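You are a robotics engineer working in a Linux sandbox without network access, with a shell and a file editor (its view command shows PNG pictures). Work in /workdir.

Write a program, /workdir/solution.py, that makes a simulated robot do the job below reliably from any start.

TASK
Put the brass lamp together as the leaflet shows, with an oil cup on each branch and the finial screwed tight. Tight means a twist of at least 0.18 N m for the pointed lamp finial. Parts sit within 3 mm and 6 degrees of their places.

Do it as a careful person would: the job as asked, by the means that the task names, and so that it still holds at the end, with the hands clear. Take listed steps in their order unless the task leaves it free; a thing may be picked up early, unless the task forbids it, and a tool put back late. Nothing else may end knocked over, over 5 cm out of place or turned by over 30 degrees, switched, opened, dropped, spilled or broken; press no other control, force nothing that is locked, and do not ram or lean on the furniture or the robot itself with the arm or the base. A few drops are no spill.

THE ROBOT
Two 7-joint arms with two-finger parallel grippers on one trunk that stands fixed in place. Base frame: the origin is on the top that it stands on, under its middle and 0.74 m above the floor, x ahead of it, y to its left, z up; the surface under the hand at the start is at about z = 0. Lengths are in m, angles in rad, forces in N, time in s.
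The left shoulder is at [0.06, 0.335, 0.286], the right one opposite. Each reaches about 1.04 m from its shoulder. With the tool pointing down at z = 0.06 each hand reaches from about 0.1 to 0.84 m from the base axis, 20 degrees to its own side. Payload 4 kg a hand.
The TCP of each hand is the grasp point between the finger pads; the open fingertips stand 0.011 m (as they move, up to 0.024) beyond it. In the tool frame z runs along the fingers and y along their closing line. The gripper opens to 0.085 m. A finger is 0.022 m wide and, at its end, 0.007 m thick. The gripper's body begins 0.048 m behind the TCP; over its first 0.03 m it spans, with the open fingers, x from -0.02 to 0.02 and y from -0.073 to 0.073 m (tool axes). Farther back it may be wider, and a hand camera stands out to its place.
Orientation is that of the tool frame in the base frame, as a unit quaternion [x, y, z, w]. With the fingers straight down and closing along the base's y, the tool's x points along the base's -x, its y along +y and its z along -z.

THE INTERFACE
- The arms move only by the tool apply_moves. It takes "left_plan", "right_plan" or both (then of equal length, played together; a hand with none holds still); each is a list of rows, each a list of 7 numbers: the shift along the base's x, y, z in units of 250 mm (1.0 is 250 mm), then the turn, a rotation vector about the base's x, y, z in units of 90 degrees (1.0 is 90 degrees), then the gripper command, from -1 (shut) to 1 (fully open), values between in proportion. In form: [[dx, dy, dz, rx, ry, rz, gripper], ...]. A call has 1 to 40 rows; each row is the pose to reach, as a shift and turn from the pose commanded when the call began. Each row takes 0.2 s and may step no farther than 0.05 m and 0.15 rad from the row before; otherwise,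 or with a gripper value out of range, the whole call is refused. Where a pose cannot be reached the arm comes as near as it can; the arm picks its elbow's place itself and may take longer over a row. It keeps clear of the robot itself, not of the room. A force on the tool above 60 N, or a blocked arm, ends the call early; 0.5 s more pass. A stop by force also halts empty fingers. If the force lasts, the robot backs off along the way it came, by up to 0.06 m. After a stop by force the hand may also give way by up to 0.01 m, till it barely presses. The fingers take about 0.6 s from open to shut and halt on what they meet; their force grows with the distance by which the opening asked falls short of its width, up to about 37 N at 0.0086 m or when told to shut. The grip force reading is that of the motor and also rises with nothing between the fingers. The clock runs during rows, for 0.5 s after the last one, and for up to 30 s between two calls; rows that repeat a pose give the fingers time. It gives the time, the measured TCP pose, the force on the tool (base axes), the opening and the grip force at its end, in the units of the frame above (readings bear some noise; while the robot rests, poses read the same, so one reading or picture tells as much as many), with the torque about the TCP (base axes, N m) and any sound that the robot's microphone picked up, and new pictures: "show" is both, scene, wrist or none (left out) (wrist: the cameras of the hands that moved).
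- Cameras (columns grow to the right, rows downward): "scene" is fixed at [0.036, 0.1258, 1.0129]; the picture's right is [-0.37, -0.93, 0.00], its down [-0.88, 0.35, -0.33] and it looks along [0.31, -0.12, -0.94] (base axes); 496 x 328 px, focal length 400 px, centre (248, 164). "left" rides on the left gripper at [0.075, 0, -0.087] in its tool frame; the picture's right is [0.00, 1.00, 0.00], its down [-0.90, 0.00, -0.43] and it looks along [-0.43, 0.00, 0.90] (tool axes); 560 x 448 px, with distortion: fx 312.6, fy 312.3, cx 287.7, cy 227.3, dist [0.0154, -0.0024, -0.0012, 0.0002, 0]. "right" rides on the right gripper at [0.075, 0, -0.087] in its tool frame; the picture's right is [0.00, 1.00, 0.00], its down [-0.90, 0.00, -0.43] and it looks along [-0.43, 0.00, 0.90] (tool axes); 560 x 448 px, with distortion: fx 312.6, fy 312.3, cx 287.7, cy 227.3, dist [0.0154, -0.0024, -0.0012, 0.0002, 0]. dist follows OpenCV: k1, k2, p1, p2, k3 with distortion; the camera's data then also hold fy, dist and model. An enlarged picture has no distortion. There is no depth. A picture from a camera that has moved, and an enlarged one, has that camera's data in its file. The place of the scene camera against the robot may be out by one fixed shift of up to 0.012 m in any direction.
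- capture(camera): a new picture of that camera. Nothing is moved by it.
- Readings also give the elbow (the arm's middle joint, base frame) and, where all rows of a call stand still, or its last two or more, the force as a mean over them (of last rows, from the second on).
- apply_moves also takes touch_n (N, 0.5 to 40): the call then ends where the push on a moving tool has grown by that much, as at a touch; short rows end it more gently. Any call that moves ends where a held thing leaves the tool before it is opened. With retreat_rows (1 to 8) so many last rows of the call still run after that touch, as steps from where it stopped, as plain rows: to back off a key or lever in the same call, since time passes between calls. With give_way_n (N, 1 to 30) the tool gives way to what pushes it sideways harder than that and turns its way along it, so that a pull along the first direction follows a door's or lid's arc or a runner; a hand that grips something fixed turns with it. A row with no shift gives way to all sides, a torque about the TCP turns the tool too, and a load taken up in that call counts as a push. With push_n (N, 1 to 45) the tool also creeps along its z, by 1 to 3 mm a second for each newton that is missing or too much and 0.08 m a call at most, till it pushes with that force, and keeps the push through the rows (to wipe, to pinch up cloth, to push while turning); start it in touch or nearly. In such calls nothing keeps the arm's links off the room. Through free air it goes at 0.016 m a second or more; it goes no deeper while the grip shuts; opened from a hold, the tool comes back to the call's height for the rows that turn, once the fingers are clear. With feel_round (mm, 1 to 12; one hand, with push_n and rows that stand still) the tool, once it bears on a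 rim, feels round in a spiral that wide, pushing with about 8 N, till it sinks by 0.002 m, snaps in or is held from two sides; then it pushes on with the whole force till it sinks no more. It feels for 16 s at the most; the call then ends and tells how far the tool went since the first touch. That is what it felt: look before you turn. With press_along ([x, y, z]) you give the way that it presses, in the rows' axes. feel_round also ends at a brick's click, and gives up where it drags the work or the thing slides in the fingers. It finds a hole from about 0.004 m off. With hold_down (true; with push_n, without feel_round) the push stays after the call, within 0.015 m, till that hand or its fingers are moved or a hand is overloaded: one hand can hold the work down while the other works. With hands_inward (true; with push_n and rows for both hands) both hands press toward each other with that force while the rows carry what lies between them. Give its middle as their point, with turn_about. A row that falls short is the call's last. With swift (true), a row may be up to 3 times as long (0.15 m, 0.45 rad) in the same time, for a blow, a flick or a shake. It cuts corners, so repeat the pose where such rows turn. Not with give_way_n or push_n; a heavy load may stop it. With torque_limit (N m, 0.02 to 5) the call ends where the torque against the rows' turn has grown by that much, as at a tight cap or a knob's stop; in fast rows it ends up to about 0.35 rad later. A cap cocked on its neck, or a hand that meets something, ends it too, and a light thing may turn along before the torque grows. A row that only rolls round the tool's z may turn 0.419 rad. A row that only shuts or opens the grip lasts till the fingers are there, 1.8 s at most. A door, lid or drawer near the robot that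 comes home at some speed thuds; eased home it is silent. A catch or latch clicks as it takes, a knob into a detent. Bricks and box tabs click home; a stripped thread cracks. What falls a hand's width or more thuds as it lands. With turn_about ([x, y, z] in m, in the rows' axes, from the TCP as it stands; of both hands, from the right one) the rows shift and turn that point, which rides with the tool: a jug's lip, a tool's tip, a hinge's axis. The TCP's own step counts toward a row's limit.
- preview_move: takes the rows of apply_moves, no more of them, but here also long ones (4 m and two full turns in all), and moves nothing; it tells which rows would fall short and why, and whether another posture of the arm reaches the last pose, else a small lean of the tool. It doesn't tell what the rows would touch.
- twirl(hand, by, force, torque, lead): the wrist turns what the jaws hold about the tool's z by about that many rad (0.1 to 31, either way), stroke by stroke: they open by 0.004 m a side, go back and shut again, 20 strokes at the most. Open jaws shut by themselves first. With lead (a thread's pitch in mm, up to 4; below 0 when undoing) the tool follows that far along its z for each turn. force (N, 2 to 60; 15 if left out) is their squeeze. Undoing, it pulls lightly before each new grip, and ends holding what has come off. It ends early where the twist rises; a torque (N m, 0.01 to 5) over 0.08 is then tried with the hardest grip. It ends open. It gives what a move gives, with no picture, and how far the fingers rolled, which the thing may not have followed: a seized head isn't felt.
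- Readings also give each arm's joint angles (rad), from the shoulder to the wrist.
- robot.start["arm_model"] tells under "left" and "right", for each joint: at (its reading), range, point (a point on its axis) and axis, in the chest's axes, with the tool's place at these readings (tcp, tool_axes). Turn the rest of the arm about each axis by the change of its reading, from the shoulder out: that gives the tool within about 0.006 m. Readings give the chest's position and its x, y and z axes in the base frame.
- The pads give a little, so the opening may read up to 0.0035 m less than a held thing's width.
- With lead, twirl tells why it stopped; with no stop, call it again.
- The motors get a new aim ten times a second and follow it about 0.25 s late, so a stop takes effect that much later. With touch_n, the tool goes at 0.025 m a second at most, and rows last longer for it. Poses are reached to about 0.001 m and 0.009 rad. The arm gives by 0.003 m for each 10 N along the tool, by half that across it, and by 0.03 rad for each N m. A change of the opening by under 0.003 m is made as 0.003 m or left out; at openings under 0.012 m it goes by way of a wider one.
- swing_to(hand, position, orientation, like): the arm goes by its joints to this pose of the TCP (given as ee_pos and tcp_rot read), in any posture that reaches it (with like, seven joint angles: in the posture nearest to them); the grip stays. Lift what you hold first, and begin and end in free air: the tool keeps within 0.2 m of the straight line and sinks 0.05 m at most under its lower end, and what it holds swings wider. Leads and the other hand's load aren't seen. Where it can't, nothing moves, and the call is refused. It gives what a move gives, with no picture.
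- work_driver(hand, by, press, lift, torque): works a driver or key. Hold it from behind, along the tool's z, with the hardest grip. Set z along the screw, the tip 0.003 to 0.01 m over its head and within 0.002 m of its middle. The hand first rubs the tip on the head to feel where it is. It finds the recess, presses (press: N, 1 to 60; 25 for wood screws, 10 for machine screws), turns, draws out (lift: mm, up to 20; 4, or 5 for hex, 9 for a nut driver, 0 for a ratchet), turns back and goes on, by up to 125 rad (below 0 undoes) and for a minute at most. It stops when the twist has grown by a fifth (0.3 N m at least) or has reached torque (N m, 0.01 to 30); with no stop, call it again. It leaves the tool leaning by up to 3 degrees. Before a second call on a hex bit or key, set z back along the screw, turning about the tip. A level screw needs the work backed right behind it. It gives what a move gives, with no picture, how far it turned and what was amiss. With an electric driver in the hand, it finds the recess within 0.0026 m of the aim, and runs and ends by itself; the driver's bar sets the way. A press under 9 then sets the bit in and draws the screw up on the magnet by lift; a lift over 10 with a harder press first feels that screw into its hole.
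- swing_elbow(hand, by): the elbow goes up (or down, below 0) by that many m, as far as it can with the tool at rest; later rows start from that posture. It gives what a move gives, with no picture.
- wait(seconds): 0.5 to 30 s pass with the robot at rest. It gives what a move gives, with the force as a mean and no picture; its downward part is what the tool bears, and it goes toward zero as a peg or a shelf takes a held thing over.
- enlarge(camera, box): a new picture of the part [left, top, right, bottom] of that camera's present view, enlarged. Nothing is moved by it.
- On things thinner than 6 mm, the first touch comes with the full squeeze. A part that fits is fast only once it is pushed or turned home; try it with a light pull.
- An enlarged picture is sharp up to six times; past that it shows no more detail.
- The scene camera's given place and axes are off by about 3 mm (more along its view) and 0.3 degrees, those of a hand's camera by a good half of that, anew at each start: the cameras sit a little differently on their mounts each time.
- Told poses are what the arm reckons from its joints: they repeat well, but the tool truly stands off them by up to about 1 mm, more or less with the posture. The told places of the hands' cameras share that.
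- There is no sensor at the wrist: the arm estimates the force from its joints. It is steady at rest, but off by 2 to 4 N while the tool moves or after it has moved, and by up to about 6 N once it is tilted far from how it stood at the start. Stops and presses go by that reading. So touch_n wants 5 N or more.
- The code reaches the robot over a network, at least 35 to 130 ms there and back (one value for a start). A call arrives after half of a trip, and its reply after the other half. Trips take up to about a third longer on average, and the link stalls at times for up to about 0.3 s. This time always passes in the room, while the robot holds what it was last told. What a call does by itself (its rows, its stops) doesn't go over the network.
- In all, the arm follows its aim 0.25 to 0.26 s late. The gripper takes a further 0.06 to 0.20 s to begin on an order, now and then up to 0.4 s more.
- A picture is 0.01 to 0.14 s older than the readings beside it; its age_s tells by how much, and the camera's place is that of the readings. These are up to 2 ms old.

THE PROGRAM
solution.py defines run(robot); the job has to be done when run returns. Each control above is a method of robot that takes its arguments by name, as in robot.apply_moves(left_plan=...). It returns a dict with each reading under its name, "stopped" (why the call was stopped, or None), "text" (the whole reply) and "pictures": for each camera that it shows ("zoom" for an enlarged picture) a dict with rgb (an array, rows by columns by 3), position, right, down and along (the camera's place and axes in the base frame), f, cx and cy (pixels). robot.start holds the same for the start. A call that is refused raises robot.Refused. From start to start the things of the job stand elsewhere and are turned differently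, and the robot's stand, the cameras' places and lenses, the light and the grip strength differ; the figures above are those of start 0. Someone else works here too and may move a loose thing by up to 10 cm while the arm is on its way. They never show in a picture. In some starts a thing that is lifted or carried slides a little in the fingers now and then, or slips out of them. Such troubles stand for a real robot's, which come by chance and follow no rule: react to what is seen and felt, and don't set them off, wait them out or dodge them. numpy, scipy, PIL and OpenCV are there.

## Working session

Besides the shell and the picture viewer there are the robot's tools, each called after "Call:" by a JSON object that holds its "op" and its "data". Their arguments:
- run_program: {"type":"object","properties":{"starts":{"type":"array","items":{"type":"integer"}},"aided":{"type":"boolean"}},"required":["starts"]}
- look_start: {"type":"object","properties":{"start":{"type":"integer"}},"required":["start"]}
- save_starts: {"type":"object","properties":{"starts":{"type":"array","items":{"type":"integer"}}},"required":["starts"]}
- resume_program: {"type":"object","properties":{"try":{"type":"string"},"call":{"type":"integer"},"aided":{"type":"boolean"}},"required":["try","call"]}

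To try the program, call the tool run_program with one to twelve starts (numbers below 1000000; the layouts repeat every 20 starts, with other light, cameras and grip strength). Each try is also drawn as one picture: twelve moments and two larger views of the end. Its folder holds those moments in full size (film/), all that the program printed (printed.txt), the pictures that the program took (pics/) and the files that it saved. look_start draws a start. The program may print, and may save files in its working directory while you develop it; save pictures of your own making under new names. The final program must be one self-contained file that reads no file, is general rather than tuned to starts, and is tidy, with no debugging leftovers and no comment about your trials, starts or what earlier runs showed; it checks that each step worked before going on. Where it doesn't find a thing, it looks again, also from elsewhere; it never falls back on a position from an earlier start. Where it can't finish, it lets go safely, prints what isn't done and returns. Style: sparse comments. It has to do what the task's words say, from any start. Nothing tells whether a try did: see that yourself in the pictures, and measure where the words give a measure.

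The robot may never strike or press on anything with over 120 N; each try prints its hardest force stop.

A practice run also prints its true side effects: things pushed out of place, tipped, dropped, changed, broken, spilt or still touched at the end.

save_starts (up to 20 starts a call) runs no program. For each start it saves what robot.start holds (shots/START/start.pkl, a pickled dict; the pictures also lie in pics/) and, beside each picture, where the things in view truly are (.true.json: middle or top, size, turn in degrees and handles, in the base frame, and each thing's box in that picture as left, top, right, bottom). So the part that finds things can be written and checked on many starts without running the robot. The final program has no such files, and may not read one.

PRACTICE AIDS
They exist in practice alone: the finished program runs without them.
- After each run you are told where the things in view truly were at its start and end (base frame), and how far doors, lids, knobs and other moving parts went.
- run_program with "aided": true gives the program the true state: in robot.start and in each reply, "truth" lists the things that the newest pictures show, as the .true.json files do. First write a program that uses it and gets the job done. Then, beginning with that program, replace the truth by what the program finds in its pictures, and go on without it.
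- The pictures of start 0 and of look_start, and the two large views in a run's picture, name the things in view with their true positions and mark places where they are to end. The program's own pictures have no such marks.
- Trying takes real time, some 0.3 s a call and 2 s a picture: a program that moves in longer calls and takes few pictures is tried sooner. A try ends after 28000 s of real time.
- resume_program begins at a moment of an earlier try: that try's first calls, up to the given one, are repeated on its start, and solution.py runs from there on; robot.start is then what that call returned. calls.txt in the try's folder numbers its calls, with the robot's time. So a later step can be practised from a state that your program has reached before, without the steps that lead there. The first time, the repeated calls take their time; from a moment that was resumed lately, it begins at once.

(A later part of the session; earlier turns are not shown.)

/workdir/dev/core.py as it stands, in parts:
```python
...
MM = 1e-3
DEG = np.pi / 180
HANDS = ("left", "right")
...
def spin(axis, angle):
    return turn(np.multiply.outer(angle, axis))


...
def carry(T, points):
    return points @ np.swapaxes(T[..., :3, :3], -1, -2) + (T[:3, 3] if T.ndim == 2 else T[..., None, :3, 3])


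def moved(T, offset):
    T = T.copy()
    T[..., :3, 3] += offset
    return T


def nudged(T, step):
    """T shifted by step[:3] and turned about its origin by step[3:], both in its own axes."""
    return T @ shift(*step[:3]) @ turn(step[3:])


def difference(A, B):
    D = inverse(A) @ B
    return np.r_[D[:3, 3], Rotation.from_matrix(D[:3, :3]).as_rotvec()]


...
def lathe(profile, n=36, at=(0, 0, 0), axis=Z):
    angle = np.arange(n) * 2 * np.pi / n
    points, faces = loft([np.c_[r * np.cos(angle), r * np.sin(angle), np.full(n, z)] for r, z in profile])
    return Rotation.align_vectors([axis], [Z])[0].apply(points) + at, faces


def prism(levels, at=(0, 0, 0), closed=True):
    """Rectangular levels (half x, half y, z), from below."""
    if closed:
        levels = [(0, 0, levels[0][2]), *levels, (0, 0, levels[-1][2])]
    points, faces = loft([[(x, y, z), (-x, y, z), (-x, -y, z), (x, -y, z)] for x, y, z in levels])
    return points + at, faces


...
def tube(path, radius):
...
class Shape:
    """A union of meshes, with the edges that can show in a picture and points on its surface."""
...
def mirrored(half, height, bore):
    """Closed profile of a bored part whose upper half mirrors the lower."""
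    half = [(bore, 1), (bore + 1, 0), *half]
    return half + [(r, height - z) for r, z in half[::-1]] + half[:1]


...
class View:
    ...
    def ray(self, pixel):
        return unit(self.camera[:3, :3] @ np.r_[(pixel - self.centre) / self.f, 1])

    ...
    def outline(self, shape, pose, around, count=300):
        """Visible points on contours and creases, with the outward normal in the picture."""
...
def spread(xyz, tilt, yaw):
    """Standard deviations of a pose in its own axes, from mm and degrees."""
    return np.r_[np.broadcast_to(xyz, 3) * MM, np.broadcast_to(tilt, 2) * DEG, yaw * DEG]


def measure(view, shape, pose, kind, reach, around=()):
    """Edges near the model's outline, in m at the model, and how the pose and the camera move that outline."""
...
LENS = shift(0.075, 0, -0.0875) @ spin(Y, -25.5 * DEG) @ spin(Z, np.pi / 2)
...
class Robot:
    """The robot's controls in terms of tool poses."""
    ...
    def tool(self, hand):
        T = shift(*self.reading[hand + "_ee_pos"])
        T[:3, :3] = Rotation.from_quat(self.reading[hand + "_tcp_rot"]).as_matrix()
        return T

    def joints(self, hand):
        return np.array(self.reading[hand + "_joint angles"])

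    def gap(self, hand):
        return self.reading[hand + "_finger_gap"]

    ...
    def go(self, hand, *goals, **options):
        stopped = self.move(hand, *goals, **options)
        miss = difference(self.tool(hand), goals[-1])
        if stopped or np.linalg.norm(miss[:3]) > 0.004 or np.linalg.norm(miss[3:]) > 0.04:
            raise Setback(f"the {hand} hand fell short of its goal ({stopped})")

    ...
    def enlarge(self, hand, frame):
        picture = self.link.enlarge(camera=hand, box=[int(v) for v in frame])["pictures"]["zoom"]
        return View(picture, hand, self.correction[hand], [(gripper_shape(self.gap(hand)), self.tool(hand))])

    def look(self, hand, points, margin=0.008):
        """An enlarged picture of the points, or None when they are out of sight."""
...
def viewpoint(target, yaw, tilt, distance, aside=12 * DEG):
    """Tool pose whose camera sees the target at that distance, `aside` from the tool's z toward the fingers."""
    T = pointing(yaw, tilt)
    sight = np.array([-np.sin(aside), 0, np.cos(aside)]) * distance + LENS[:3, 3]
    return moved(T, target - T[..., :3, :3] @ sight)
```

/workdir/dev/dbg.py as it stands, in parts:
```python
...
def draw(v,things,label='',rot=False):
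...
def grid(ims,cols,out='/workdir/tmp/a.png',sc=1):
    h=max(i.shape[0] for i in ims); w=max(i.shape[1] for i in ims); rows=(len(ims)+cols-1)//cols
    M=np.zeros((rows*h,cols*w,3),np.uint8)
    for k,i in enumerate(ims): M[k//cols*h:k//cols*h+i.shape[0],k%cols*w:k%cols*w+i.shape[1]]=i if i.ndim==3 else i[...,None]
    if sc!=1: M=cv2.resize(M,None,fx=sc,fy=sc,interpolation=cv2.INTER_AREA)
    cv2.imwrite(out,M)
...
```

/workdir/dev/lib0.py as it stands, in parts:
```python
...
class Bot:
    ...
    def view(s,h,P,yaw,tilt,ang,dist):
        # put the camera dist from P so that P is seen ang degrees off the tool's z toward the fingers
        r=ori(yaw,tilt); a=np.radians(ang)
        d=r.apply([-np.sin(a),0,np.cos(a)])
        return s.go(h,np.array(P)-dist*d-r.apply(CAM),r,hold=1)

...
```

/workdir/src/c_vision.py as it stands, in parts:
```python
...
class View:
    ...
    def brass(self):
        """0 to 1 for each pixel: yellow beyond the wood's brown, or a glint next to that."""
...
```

```bash
cd /workdir; cat > dev/bundle.py <<'E'
from dbg import *
import core
def P(p): return [tuple(x) for x in np.reshape(p,(-1,2))]
def hubp(p):
    pieces=[lathe(mirrored([(p[0],0),(p[1],p[2]),(p[3],p[4]),(p[5],p[6])],p[7],p[8]),40)]
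    for k in range(5):
        pts,f=prism([(p[9],p[10],14),(p[9],p[10],p[7]+.05),(p[9]+.05,p[10]+.05,p[7]+.05)],(p[11],0,0),False)
        pieces.append((carry(spin(Z,k*72*DEG),pts),f[:,::-1]))
    return pieces
def brp(p):
    return [prism([(p[0],p[1],p[2]),(p[3],p[4],p[5]),(p[3],p[4],0)]),
      prism([(p[6]-.6,p[7]-.6,0),(p[6],p[7],.6),(p[6],p[7],p[8]-.6),(p[6]-.6,p[7]-.6,p[8])],(p[9],0,0)),
      *tube(P(p[10:24]),p[24]), lathe([(0,p[26]),*P(p[25:31]),(0,p[30])],20,(p[31],0,0)),
      lathe([(0,p[33]),(p[32],p[33]),(p[34],p[35]),(p[34],p[36]),(p[37],p[36]),(p[37],p[38]),(p[39],p[40]),(0,p[40])],24,(p[41],0,0))]
MOD={
 'foot':(lambda p:[lathe([(0,0),(p[0],0),(p[0],p[1]),*P(p[2:14]),(0,p[13])],48),lathe([(0,36),(p[14],36),(p[14],p[15]),(p[16],p[15]+1),(p[16],p[17]),(2,p[18]),(0,p[18])],16)],
     [64,8, 58,12, 42,17, 30,25, 16,31, 19,34, 17,36, 3.75,177.5,3,193,194.5]),
 'thick stem':(lambda p:[lathe(mirrored([(p[0],0),(p[0],p[1]),(p[2],p[3]),(p[2],p[4]),*P(p[5:9])],p[9],p[10]))],[16,4,10,9,13,17,20,19.7,26,56,4.3]),
 'slim stem':(lambda p:[lathe(mirrored([(p[0],0),(p[0],p[1]),(p[2],p[3]),(p[2],p[4]),*P(p[5:9])],p[9],p[10]))],[11.5,4,9,7,19,11.5,22,12,24.9,50,4.3]),
 'hub':(hubp,[27.5,29,1.5,29,7,27.5,8.5,20,4.4,5.4,3.4,19]),
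 'branch':(brp,[4,2,-19.5,5,3,-17.5,9.5,4.5,13.5,5,13,7.5,24,15,35,12.5,44,-4,56,-9.7,65.5,-4,66,3,4.4,5,7.5,6.7,14.5,4.8,21.5,30,5,4,12,8,11,3,17.5,1.6,20.5,66]),
 'cup':(lambda p:[lathe([(0,9),(p[0],9),(p[0],p[1]),(p[2],0),(p[3],0),(p[3],p[4]),(p[5],p[6]),(p[5],p[7]),*P(p[8:12]),(p[12],p[14]),(p[13],p[14]),*P(p[15:17]),(13,15),(0,12)],32)],[3.4,1,4.6,11.3,2,7.4,5,9,15,13,19.5,19,20.5,19,28,17.5,20]),
 'bowl':(lambda p:[lathe([(p[0],1),(p[0]+1,0),(p[1],0),*P(p[2:6]),(p[6],p[8]),(p[7],p[8]),(26,12),(20,6),(10,5),(p[9],p[10]),(p[11],p[12]),(p[0],p[12]),(p[0],1)],40)],[4.4,14,22,4,28,11,29.5,28,20,10,15,9,16]),
 'finial':(lambda p:[lathe([(0,10),(3,10),(3,1),(4,0),(p[0],0),*P(p[1:17]),(0,p[16])],24)],[10.3,10.3,4,7.5,7,8.5,14,13.8,19,14.7,25,14,31,2.5,47.5,1,54]),
}
def raw(pieces): return np.vstack([p for p,f in pieces])*MM
def bundle(obs,params,stages,free=True,psig=0.7,vsig=(0.4,0.05),corr=None):
    # obs: list of [name,pose,views,sigma,(around)]; view.key names its camera
    keys=sorted({v.key for o in obs for v in o[2]}); corr=corr or {k:np.eye(4) for k in keys}
    p0={n:np.array(p,float) for n,p in params.items()}; params={n:p.copy() for n,p in p0.items()}
    nv={id(v):np.eye(4) for o in obs for v in o[2]}
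    g0=[o[1] for o in obs]
    for kind,reach in stages:
        reach*=MM; idx={}; sig=[]; st=[]
        def add(k,s,x): idx[k]=slice(len(sig),len(sig)+len(s)); sig.extend(s); st.extend(x)
        for k in keys: add(k,spread(1.5,0.25,0.25),difference(np.eye(4),corr[k]))
        for i,o in enumerate(obs): add(i,o[3],difference(g0[i],o[1]))
        for k in nv: add(('v',k),spread(vsig[0],vsig[1],vsig[1]),difference(np.eye(4),nv[k]))
        sh={};dv={}
        for n,p in params.items():
            add(n,np.full(len(p),psig if free else 1e-4),p-p0[n]); f=MOD[n][0]; sh[n]=Shape(*f(p)); b=raw(f(p))
            j=cKDTree(b).query(sh[n].points)[1]
            dv[n]=np.stack([(raw(f(p+0.01*e))-b)[j]/0.01 for e in np.eye(len(p))],-1)
        blocks=[]
        for i,o in enumerate(obs):
            n=o[0]; S=sh[n]
            for v in o[2]:
                v.camera=v.told@corr[v.key]@nv[id(v)]; ar=o[4] if len(o)>4 else ()
                m=measure(v,S,o[1],kind,reach,ar)
                if not m: continue
                local,_,c=v.outline(S,o[1],ar)
                if kind=='brass': local=local[c]
                A,B=S.points[S.edges.T]; d=B-A
                t=np.clip(((local[:,None]-A)*d).sum(2)/(d*d).sum(1),0,1); e=np.linalg.norm(A+t[...,None]*d-local[:,None],axis=2).argmin(1); t=t[np.arange(len(e)),e][:,None,None]
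                Jp=np.einsum('nd,ndp->np',m[2][:,:3],dv[n][S.edges[e,0]]*(1-t)+dv[n][S.edges[e,1]]*t)
                cols=np.r_[idx[v.key],idx[i],idx['v',id(v)],idx[n]]
                blocks.append((m[0],m[1],np.c_[m[3],m[2],m[3],Jp],cols,n))
        sig=np.array(sig); st=np.array(st); step=np.zeros(len(sig))
        for w in reach*np.array([.6,.5,.4,.3,.25,.2,.2]):
            H=np.diag(sig**-2.); g=-st/sig**2
            for off,sure,J,cols,n in blocks:
                like=sure*np.exp(-.5*((off-(J@step[cols])[:,None])/w)**2); like/=like.sum(1,keepdims=True)+.15
                H[np.ix_(cols,cols)]+=0.1/w**2*J.T@(J*like.sum(1)[:,None]); g[cols]+=0.1/w**2*J.T@(like*off).sum(1)
            s=1/np.sqrt(np.diag(H)); step=s*np.linalg.solve(H*s*s[:,None],g*s)
        for k in keys: corr[k]=nudged(corr[k],step[idx[k]])
        for i,o in enumerate(obs): o[1]=nudged(o[1],step[idx[i]])
        for k in nv: nv[k]=nudged(nv[k],step[idx['v',k]])
        for n in params: params[n]+=step[idx[n]]
    for o in obs:
        for v in o[2]: v.camera=v.told@corr[v.key]@nv[id(v)]
    sd=s*np.sqrt(np.diag(np.linalg.inv(H*s*s[:,None])))
    return params,corr,nv,{n:sd[idx[n]] for n in params}
E
cat > tmp/t.py <<'E'
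import sys,time; sys.path.insert(0,'dev')
from bundle import *
for mode in (1,0):
    D=pickle.load(open('tmp/d7.pkl','rb')); obs=[]
    for n,T,vs in D:
        for v in vs:
            v.key=v.hand
            if mode: v.told[:3,3]=v.tool[:3,3]+v.told[:3,:3]@LENS[:3,:3].T@LENS[:3,3]
        if n in('branch','finial'): sg=spread(5,5,5)
        else: sg=spread([5,5,.2],.01,5 if n=='hub' else .01); T[2,3]=0 if n in('foot','hub') else 0.004
        obs.append([n,T,vs,sg])
    params,corr,nv,sd=bundle(obs,{n:m[1] for n,m in MOD.items()},[('colour',3),('colour',2),('colour',1.5),('colour',1),('colour',.7),('colour',.6)])
    print('mode',mode,{k:difference(np.eye(4),c)*1000 for k,c in corr.items()})
    for h in HANDS:
        d=np.array([difference(np.eye(4),nv[id(v)]) for o in obs for v in o[2] if v.hand==h])*1000; print(h,d.std(0))
    print([ (o[0],(o[1][:3,3]*1000).round(1)) for o in obs if o[0]!='branch'])
for n,p in params.items(): print(n,' '.join(f'{a:.2f}'+('?' if s>0.15 else '') for a,s in zip(p,sd[n])))
ims=[]
for o in obs:
    S=Shape(*MOD[o[0]][0](params[o[0]]))
    if o[0]=='foot': ims+=[draw(o[2][k],[(S,o[1])]) for k in (0,10,11)]
    elif o[0]!='branch' or o is obs[5]: ims.append(draw(o[2][0],[(S,o[1])]))
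grid(ims[:3]+ims[3:4]+ims[5:6]+ims[7:],3)
pickle.dump(params,open('tmp/params.pkl','wb'))
E
python3 tmp/t.py
```

```text
mode 1 {'left': array([ 2.245,  0.643, -0.539,  1.656, -3.926,  9.256]), 'right': array([ 0.273, -0.934,  4.265,  0.051,  0.367,  1.732])}
left [0.784 0.513 0.208 1.042 1.471 0.699]
right [0.252 0.206 0.189 0.423 0.469 0.239]
[('foot', array([292.7,  84.4,  -0. ])), ('thick stem', array([ 234. , -110.2,    4. ])), ('hub', array([ 145.7, -201.2,    0. ])), ('slim stem', array([ 345.8, -261.1,    4. ])), ('bowl', array([ 247.9, -311.3,    4. ])), ('cup', array([ 353.9, -179.1,    4. ])), ('finial', array([ 433.4, -240.7,   14.3]))]
mode 0 {'left': array([ 2.133,  0.226, -0.457,  0.969, -3.24 ,  9.617]), 'right': array([ 0.296, -0.699,  4.168,  0.5  ,  1.27 ,  0.761])}
left [0.843 0.509 0.216 1.177 1.75  0.782]
right [0.343 0.324 0.195 0.533 0.588 0.242]
[('foot', array([292.6,  84.8,   0. ])), ('thick stem', array([ 233.8, -110.7,    4. ])), ('hub', array([ 145.8, -201.8,    0. ])), ('slim stem', array([ 345.9, -261.4,    4.1])), ('bowl', array([ 248. , -311.5,    4. ])), ('cup', array([ 353.9, -179.5,    4. ])), ('finial', array([ 433.6, -241.2,   14.9]))]
foot 63.83 7.85 58.00? 12.00? 42.00? 17.00? 30.00? 25.00? 15.61? 31.20? 17.54? 34.90? 18.01 35.96 3.95 177.13? 2.97 192.70? 194.17?
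thick stem 15.96 3.98 9.89 8.99 13.03? 17.05? 19.17? 19.76 25.84? 55.85? 3.95
slim stem 11.95 3.97? 8.95 7.08? 18.86? 12.22 22.65 12.43 24.86? 49.81? 3.95
hub 26.91 28.89 3.00 28.19? 6.41? 27.53? 8.50? 19.97 4.53 5.25 3.31 18.74
branch 3.80? 1.88? -19.62 5.12 2.97 -17.37? 9.49 4.74 13.19 4.79 12.84? 7.79? 23.57? 15.50 36.56? 11.77? 44.74? -4.00? 56.48? -9.17 64.78? -3.93? 66.12? 3.02? 4.64 4.96 7.99 7.95 14.49 4.99 21.00 30.07 5.58? 4.29 11.95 8.44 11.45 2.93 18.26? 1.62 20.88? 65.78?
cup 3.40? 1.00? 4.60? 11.17? 1.93? 7.40? 5.00? 9.00? 15.00? 13.00? 19.41 18.50? 20.40 18.82 28.35? 17.48? 20.00?
bowl 4.52 14.00? 22.49? 3.63? 26.35? 11.38? 28.56 28.58 20.31 9.51? 14.98? 9.06 18.34?
finial 10.29 10.53 2.96 7.74 6.01 8.86 13.45 13.75 18.62? 14.63 25.16? 13.80? 30.49? 2.54? 47.70? 0.91 53.74?
```

View /workdir/tmp/a.png

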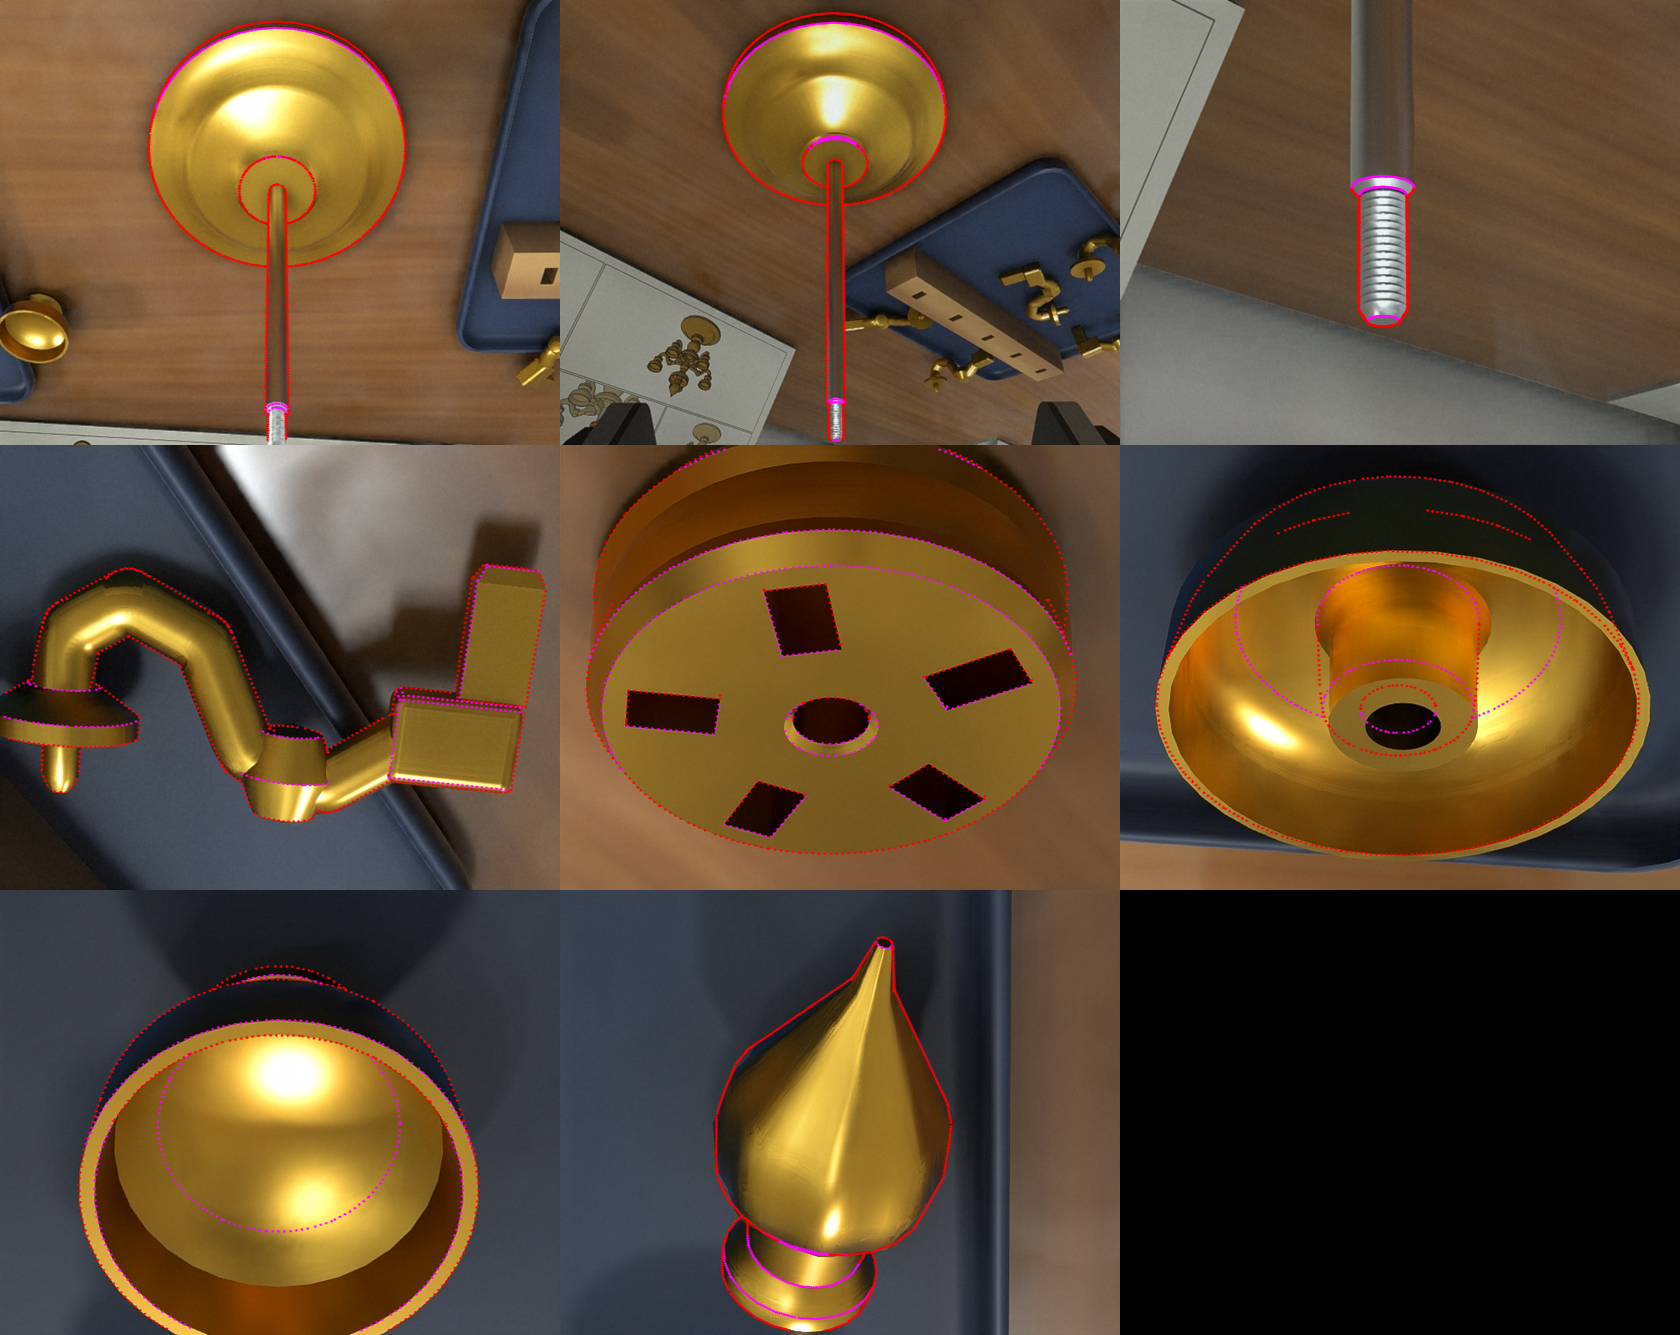

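```bash
cd /workdir
cat > solution.py <<'E'
import sys,time; sys.path.insert(0,'/workdir/dev')
from dbg import *
def run(link):
    sys.stdout=open('log.txt','w',buffering=1)
    r=Robot(link); data=[]
    def keep(name,v):
        v.tool=r.tool(v.hand); v.gap=r.gap(v.hand); v.hiding=[]; v.cache={}; data.append((name,v))
    def at(x,y): return viewpoint(np.array([x,y,0]),0,-10*DEG,0.43,10*DEG)
    for h in HANDS: r.go(h,moved(r.tool(h),[0,0,0.34-r.tool(h)[2,3]]))
    r.go('right',at(0.36,-0.45))
    for h,s in (('left',1),('right',-1)):
        ys=(0.12,0.40) if h=='left' else (-0.45,-0.15)
        for k,(x,y) in enumerate([(0.37,ys[0]),(0.26,ys[0]),(0.15,ys[0]),(0.15,ys[1]),(0.26,ys[1]),(0.37,ys[1])]):
            try: r.go(h,at(x,y),rest=1)
            except Setback as e: print(e,x,y)
            print(h,r.joints(h))
            v=r.enlarge(h,[0,0,560,448]); m=v.brass()>0.5; 
            lab,n=ndimage.label(ndimage.binary_closing(m,iterations=2))
            for i,sl in enumerate(ndimage.find_objects(lab)):
                a=(lab[sl]==i+1).sum()
                if a<60: continue
                c=np.array([sl[1].start+sl[1].stop,sl[0].start+sl[0].stop])/2; d=v.ray(c); p=v.camera[:3,3]+d*(0.018-v.camera[2,3])/d[2]
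                if d[2]<-0.85 and p[0]<0.5 and k in(1,2,3,4) and a<3000:
                    keep('zoom',r.look(h,p+0.045*np.r_[np.eye(3),-np.eye(3)],0.005))
            keep('full',v)
            if k in (0,4):
                for sg in (1,-1): keep('finger',r.look(h,carry(r.tool(h),np.array([[11,sg*42,11],[-11,sg*42,11],[11,sg*49,-22],[-11,sg*42,-15]])*MM),0.003))
    pickle.dump(data,open('data.pkl','wb'))
E
```

```text
(no output)
```

Call:
{"op": "run_program", "data": {"starts": [1,2,6,10,13,19], "aided": true}}

```text
start 1: the program ran to its end; ended at 29 s after 84 calls; force stops 0; side effects: none; picture: runs/008_start1/film.png
truly, at the start (base frame, m): lamp foot middle [0.368, -0.052, 0.097], turned 77.0 degrees; thick lamp stem middle [0.274, -0.242, 0.032], turned -15.0 degrees; five-slot lamp hub middle [0.248, -0.312, 0.014], turned -90.0 degrees; slim lamp stem middle [0.125, -0.235, 0.025], turned 21.0 degrees; lamp branch middle [0.27, 0.358, 0.018], turned 93.0 degrees; small oil cup middle [0.148, -0.326, 0.014], turned 140.0 degrees; lamp branch middle [0.21, 0.239, 0.019], turned 35.0 degrees; small oil cup middle [0.35, -0.331, 0.018], turned -32.0 degrees; lamp branch middle [0.333, 0.358, 0.016], turned -132.0 degrees; small oil cup middle [0.333, -0.432, 0.018], turned -90.0 degrees; lamp branch middle [0.289, 0.123, 0.021], turned -144.0 degrees; small oil cup middle [0.418, -0.312, 0.018], turned -90.0 degrees; lamp branch middle [0.39, 0.258, 0.021], turned 86.0 degrees; small oil cup middle [0.438, -0.238, 0.018], turned -138.0 degrees; pointed lamp finial middle [0.242, -0.161, 0.014], turned 121.0 degrees; lamp leaflet middle [0.611, -0.086, 0.133], turned -93.0 degrees
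truly, at the end (base frame, m): lamp foot middle [0.368, -0.052, 0.097], turned 77.0 degrees; thick lamp stem middle [0.274, -0.242, 0.032], turned -15.0 degrees; five-slot lamp hub middle [0.248, -0.312, 0.014], turned -90.0 degrees; wide oil bowl middle [0.238, -0.403, 0.014], turned -4.0 degrees; lamp branch middle [0.27, 0.358, 0.018], turned 93.0 degrees; lamp branch middle [0.21, 0.239, 0.019], turned 35.0 degrees; small oil cup middle [0.35, -0.331, 0.018], turned -32.0 degrees; lamp branch middle [0.333, 0.358, 0.016], turned -132.0 degrees; small oil cup middle [0.333, -0.432, 0.018], turned -90.0 degrees; lamp branch middle [0.289, 0.123, 0.021], turned -144.0 degrees; small oil cup middle [0.418, -0.312, 0.018], turned -90.0 degrees; lamp branch middle [0.39, 0.258, 0.021], turned 86.0 degrees; small oil cup middle [0.438, -0.238, 0.018], turned -138.0 degrees; pointed lamp finial middle [0.242, -0.161, 0.014], turned 121.0 degrees; lamp leaflet middle [0.611, -0.086, 0.133], turned -93.0 degrees; branch tray middle [0.314, 0.226, 0.017], turned -89.0 degrees

start 2: the program ran to its end; ended at 31 s after 74 calls; force stops 0; side effects: none; picture: runs/008_start2/film.png
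truly, at the start (base frame, m): lamp foot middle [0.309, 0.081, 0.097], turned -98.0 degrees; thick lamp stem middle [0.272, -0.201, 0.032], turned -61.0 degrees; five-slot lamp hub middle [0.198, -0.162, 0.014], turned -90.0 degrees; slim lamp stem middle [0.055, -0.13, 0.025], turned 94.0 degrees; wide oil bowl middle [0.198, -0.262, 0.014], turned -90.0 degrees; lamp branch middle [0.346, 0.471, 0.021], turned -65.0 degrees; small oil cup middle [0.283, -0.103, 0.018], turned -113.0 degrees; lamp branch middle [0.164, 0.472, 0.017], turned -98.0 degrees; small oil cup middle [0.055, -0.206, 0.014], turned -82.0 degrees; lamp branch middle [0.315, 0.353, 0.027], turned -6.0 degrees; small oil cup middle [0.283, -0.282, 0.018], turned -90.0 degrees; lamp branch middle [0.179, 0.324, 0.021], turned 84.0 degrees; small oil cup middle [0.392, -0.15, 0.018], turned -147.0 degrees; lamp branch middle [0.395, 0.238, 0.009], turned 100.0 degrees; small oil cup middle [0.343, -0.239, 0.018], turned 9.0 degrees; pointed lamp finial middle [0.368, -0.072, 0.031], turned -90.0 degrees
truly, at the end (base frame, m): lamp foot middle [0.309, 0.081, 0.097], turned -98.0 degrees; thick lamp stem middle [0.272, -0.201, 0.032], turned -61.0 degrees; five-slot lamp hub middle [0.198, -0.162, 0.014], turned -90.0 degrees; slim lamp stem middle [0.055, -0.13, 0.025], turned 94.0 degrees; wide oil bowl middle [0.198, -0.262, 0.014], turned -90.0 degrees; lamp branch middle [0.346, 0.471, 0.021], turned -65.0 degrees; small oil cup middle [0.283, -0.103, 0.018], turned -113.0 degrees; small oil cup middle [0.055, -0.206, 0.014], turned -82.0 degrees; lamp branch middle [0.315, 0.353, 0.027], turned -6.0 degrees; small oil cup middle [0.283, -0.282, 0.018], turned -90.0 degrees; lamp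 branch middle [0.179, 0.324, 0.021], turned 84.0 degrees; small oil cup middle [0.392, -0.15, 0.018], turned -147.0 degrees; lamp branch middle [0.395, 0.238, 0.009], turned 100.0 degrees; small oil cup middle [0.343, -0.239, 0.018], turned 9.0 degrees; pointed lamp finial middle [0.368, -0.072, 0.031], turned -90.0 degrees; branch tray middle [0.269, 0.379, 0.017], turned -93.0 degrees

start 6: the program ran to its end; ended at 30 s after 73 calls; force stops 0; side effects: none; picture: runs/008_start6/film.png
truly, at the start (base frame, m): lamp foot middle [0.345, -0.028, 0.097], turned 77.0 degrees; thick lamp stem middle [0.146, -0.333, 0.028], turned 105.0 degrees; five-slot lamp hub middle [0.111, -0.215, 0.01], turned 109.0 degrees; slim lamp stem middle [0.368, -0.217, 0.029], turned 141.0 degrees; wide oil bowl middle [0.248, -0.412, 0.014], turned -90.0 degrees; lamp branch middle [0.423, 0.182, 0.016], turned -91.0 degrees; small oil cup middle [0.257, -0.309, 0.018], turned 5.0 degrees; lamp branch middle [0.371, 0.363, 0.027], turned 103.0 degrees; small oil cup middle [0.34, -0.335, 0.018], turned -11.0 degrees; lamp branch middle [0.225, 0.253, 0.018], turned 146.0 degrees; small oil cup middle [0.333, -0.432, 0.018], turned -90.0 degrees; lamp branch middle [0.216, 0.203, 0.019], turned 4.0 degrees; small oil cup middle [0.409, -0.268, 0.018], turned -5.0 degrees; lamp branch middle [0.394, 0.268, 0.017], turned 28.0 degrees; small oil cup middle [0.428, -0.414, 0.018], turned -73.0 degrees; pointed lamp finial middle [0.205, -0.157, 0.015], turned 105.0 degrees
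truly, at the end (base frame, m): lamp foot middle [0.345, -0.028, 0.097], turned 77.0 degrees; thick lamp stem middle [0.146, -0.333, 0.028], turned 105.0 degrees; five-slot lamp hub middle [0.111, -0.215, 0.01], turned 109.0 degrees; slim lamp stem middle [0.368, -0.217, 0.029], turned 141.0 degrees; wide oil bowl middle [0.248, -0.412, 0.014], turned -90.0 degrees; lamp branch middle [0.423, 0.182, 0.016], turned -91.0 degrees; small oil cup middle [0.257, -0.309, 0.018], turned 5.0 degrees; lamp branch middle [0.371, 0.363, 0.027], turned 103.0 degrees; small oil cup middle [0.34, -0.335, 0.018], turned -11.0 degrees; lamp branch middle [0.225, 0.253, 0.018], turned 146.0 degrees; small oil cup middle [0.333, -0.432, 0.018], turned -90.0 degrees; lamp branch middle [0.216, 0.203, 0.019], turned 4.0 degrees; small oil cup middle [0.409, -0.268, 0.018], turned -5.0 degrees; lamp branch middle [0.394, 0.268, 0.017], turned 28.0 degrees; small oil cup middle [0.428, -0.414, 0.018], turned -73.0 degrees; pointed lamp finial middle [0.205, -0.157, 0.015], turned 105.0 degrees

start 10: the program ran to its end; ended at 27 s after 92 calls; force stops 0; side effects: none; picture: runs/008_start10/film.png
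truly, at the start (base frame, m): lamp foot middle [0.35, 0.067, 0.097], turned -1.0 degrees; thick lamp stem middle [0.228, -0.156, 0.032], turned -128.0 degrees; five-slot lamp hub middle [0.172, -0.287, 0.01], turned 177.0 degrees; slim lamp stem middle [0.282, -0.252, 0.029], turned -123.0 degrees; wide oil bowl middle [0.247, -0.323, 0.014], turned -91.0 degrees; lamp branch middle [0.232, 0.458, 0.012], turned 49.0 degrees; small oil cup middle [0.346, -0.175, 0.018], turned 5.0 degrees; lamp branch middle [0.285, 0.33, 0.021], turned 105.0 degrees; small oil cup middle [0.333, -0.273, 0.018], turned -91.0 degrees; lamp branch middle [0.373, 0.386, 0.013], turned -75.0 degrees; small oil cup middle [0.332, -0.343, 0.018], turned -91.0 degrees; lamp branch middle [0.393, 0.259, 0.014], turned -153.0 degrees; small oil cup middle [0.43, -0.058, 0.014], turned -113.0 degrees; lamp branch middle [0.197, 0.212, 0.012], turned -141.0 degrees; small oil cup middle [0.405, -0.324, 0.018], turned 164.0 degrees; pointed lamp finial middle [0.428, -0.214, 0.019], turned -26.0 degrees
truly, at the end (base frame, m): lamp foot middle [0.35, 0.067, 0.097], turned -1.0 degrees; thick lamp stem middle [0.228, -0.156, 0.032], turned -128.0 degrees; slim lamp stem middle [0.282, -0.252, 0.029], turned -123.0 degrees; wide oil bowl middle [0.247, -0.323, 0.014], turned -91.0 degrees; lamp branch middle [0.232, 0.458, 0.012], turned 49.0 degrees; small oil cup middle [0.346, -0.175, 0.018], turned 5.0 degrees; lamp branch middle [0.285, 0.33, 0.021], turned 105.0 degrees; small oil cup middle [0.333, -0.273, 0.018], turned -91.0 degrees; lamp branch middle [0.373, 0.386, 0.013], turned -75.0 degrees; small oil cup middle [0.332, -0.343, 0.018], turned -91.0 degrees; lamp branch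 middle [0.393, 0.259, 0.014], turned -153.0 degrees; small oil cup middle [0.43, -0.058, 0.014], turned -113.0 degrees; lamp branch middle [0.197, 0.212, 0.012], turned -141.0 degrees; small oil cup middle [0.405, -0.324, 0.018], turned 164.0 degrees; pointed lamp finial middle [0.428, -0.214, 0.019], turned -26.0 degrees; branch tray middle [0.304, 0.32, 0.017], turned -89.0 degrees

start 13: the program ran to its end; ended at 28 s after 78 calls; force stops 0; side effects: none; picture: runs/008_start13/film.png
truly, at the start (base frame, m): lamp foot middle [0.301, -0.164, 0.097], turned -143.0 degrees; thick lamp stem middle [0.195, -0.497, 0.032], turned -96.0 degrees; five-slot lamp hub middle [0.087, -0.53, 0.01], turned 141.0 degrees; slim lamp stem middle [0.232, -0.43, 0.029], turned 10.0 degrees; lamp branch middle [0.186, 0.086, 0.021], turned -91.0 degrees; small oil cup middle [0.305, -0.47, 0.018], turned 58.0 degrees; lamp branch middle [0.24, 0.066, 0.013], turned -97.0 degrees; lamp branch middle [0.175, 0.21, 0.018], turned 120.0 degrees; lamp branch middle [0.343, -0.014, 0.021], turned -82.0 degrees; small oil cup middle [0.243, -0.309, 0.014], turned -103.0 degrees; lamp branch middle [0.359, 0.076, 0.019], turned 162.0 degrees; small oil cup middle [0.39, -0.562, 0.018], turned 155.0 degrees; pointed lamp finial middle [0.189, -0.307, 0.015], turned -13.0 degrees; lamp leaflet middle [0.54, -0.323, 0.133], turned -93.0 degrees; brass parts tray middle [0.283, -0.472, 0.007], turned -90.0 degrees; branch tray middle [0.259, 0.077, 0.017], turned -90.0 degrees
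truly, at the end (base frame, m): lamp foot middle [0.301, -0.164, 0.097], turned -143.0 degrees; thick lamp stem middle [0.195, -0.497, 0.032], turned -96.0 degrees; five-slot lamp hub middle [0.087, -0.53, 0.01], turned 141.0 degrees; slim lamp stem middle [0.232, -0.43, 0.029], turned 10.0 degrees; wide oil bowl middle [0.198, -0.562, 0.014], turned -90.0 degrees; lamp branch middle [0.186, 0.086, 0.021], turned -91.0 degrees; small oil cup middle [0.305, -0.47, 0.018], turned 58.0 degrees; lamp branch middle [0.24, 0.066, 0.013], turned -97.0 degrees; lamp branch middle [0.175, 0.21, 0.018], turned 120.0 degrees; small oil cup middle [0.283, -0.582, 0.018], turned -90.0 degrees; lamp branch middle [0.343, -0.014, 0.021], turned -82.0 degrees; small oil cup middle [0.243, -0.309, 0.014], turned -103.0 degrees; lamp branch middle [0.359, 0.076, 0.019], turned 162.0 degrees; small oil cup middle [0.39, -0.562, 0.018], turned 155.0 degrees; lamp leaflet middle [0.54, -0.323, 0.133], turned -93.0 degrees; folding card middle [0.582, 0.638, 0.133], turned -90.0 degrees

start 19: the program ran to its end; ended at 33 s after 84 calls; force stops 0; side effects: none; picture: runs/008_start19/film.png
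truly, at the start (base frame, m): lamp foot middle [0.298, 0.096, 0.097], turned 149.0 degrees; thick lamp stem middle [0.055, -0.082, 0.028], turned 38.0 degrees; five-slot lamp hub middle [0.094, -0.204, 0.01], turned -138.0 degrees; slim lamp stem middle [0.212, -0.079, 0.029], turned 160.0 degrees; wide oil bowl middle [0.198, -0.262, 0.014], turned -90.0 degrees; lamp branch middle [0.155, 0.449, 0.013], turned 159.0 degrees; small oil cup middle [0.283, -0.142, 0.018], turned -90.0 degrees; lamp branch middle [0.217, 0.35, 0.021], turned -57.0 degrees; small oil cup middle [0.283, -0.212, 0.018], turned -90.0 degrees; lamp branch middle [0.371, 0.411, 0.012], turned -43.0 degrees; small oil cup middle [0.283, -0.282, 0.018], turned -90.0 degrees; lamp branch middle [0.352, 0.267, 0.019], turned 143.0 degrees; small oil cup middle [0.354, -0.127, 0.018], turned 3.0 degrees; lamp branch middle [0.251, 0.266, 0.035], turned 179.0 degrees; small oil cup middle [0.368, -0.252, 0.018], turned -90.0 degrees; pointed lamp finial middle [0.312, -0.045, 0.019], turned -162.0 degrees
truly, at the end (base frame, m): lamp foot middle [0.298, 0.096, 0.097], turned 149.0 degrees; thick lamp stem middle [0.055, -0.082, 0.028], turned 38.0 degrees; five-slot lamp hub middle [0.094, -0.204, 0.01], turned -138.0 degrees; slim lamp stem middle [0.212, -0.079, 0.029], turned 160.0 degrees; wide oil bowl middle [0.198, -0.262, 0.014], turned -90.0 degrees; lamp branch middle [0.155, 0.449, 0.013], turned 159.0 degrees; small oil cup middle [0.283, -0.142, 0.018], turned -90.0 degrees; lamp branch middle [0.217, 0.35, 0.021], turned -57.0 degrees; small oil cup middle [0.283, -0.212, 0.018], turned -90.0 degrees; lamp branch middle [0.371, 0.411, 0.012], turned -43.0 degrees; small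 oil cup middle [0.283, -0.282, 0.018], turned -90.0 degrees; lamp branch middle [0.352, 0.267, 0.019], turned 143.0 degrees; small oil cup middle [0.354, -0.127, 0.018], turned 3.0 degrees; lamp branch middle [0.251, 0.266, 0.035], turned 179.0 degrees; small oil cup middle [0.368, -0.252, 0.018], turned -90.0 degrees; pointed lamp finial middle [0.312, -0.045, 0.019], turned -162.0 degrees
```

```bash
cd /workdir; ls runs; cat runs/*start13/log.txt
```

```text
002_start1
003_start0
004_start0
005_start0
006_start0
007_start0
008_start1
008_start10
008_start13
008_start19
008_start2
008_start6
left [ 0.55   0.384  0.143  1.316 -0.127  1.602  2.735]
left [ 0.651  0.162  0.07   1.618 -0.101  1.508  2.573]
left [ 0.75  -0.03  -0.044  1.829 -0.131  1.47   2.367]
left [ 0.724 -0.37   0.709  2.009  0.225  1.599  3.06 ]
left [ 1.504 -0.264  1.47   1.792  0.255  1.553  3.047]
left [ 2.126 -0.581  1.758  1.485  0.504  1.703  2.789]
right [ 0.084  0.325  0.513  1.438 -0.086  1.576 -2.714]
right [ 0.119  0.058  0.527  1.745  0.04   1.504 -2.745]
right [ 0.091 -0.213  0.496  1.96   0.166  1.538 -2.77 ]
right [-1.105 -0.562 -1.094  1.854 -0.476  1.745 -3.06 ]
right [-1.642 -0.623 -1.401  1.63  -0.569  1.792 -2.892]
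right [-2.049 -0.73  -1.628  1.332 -0.691  1.876 -2.855]
```

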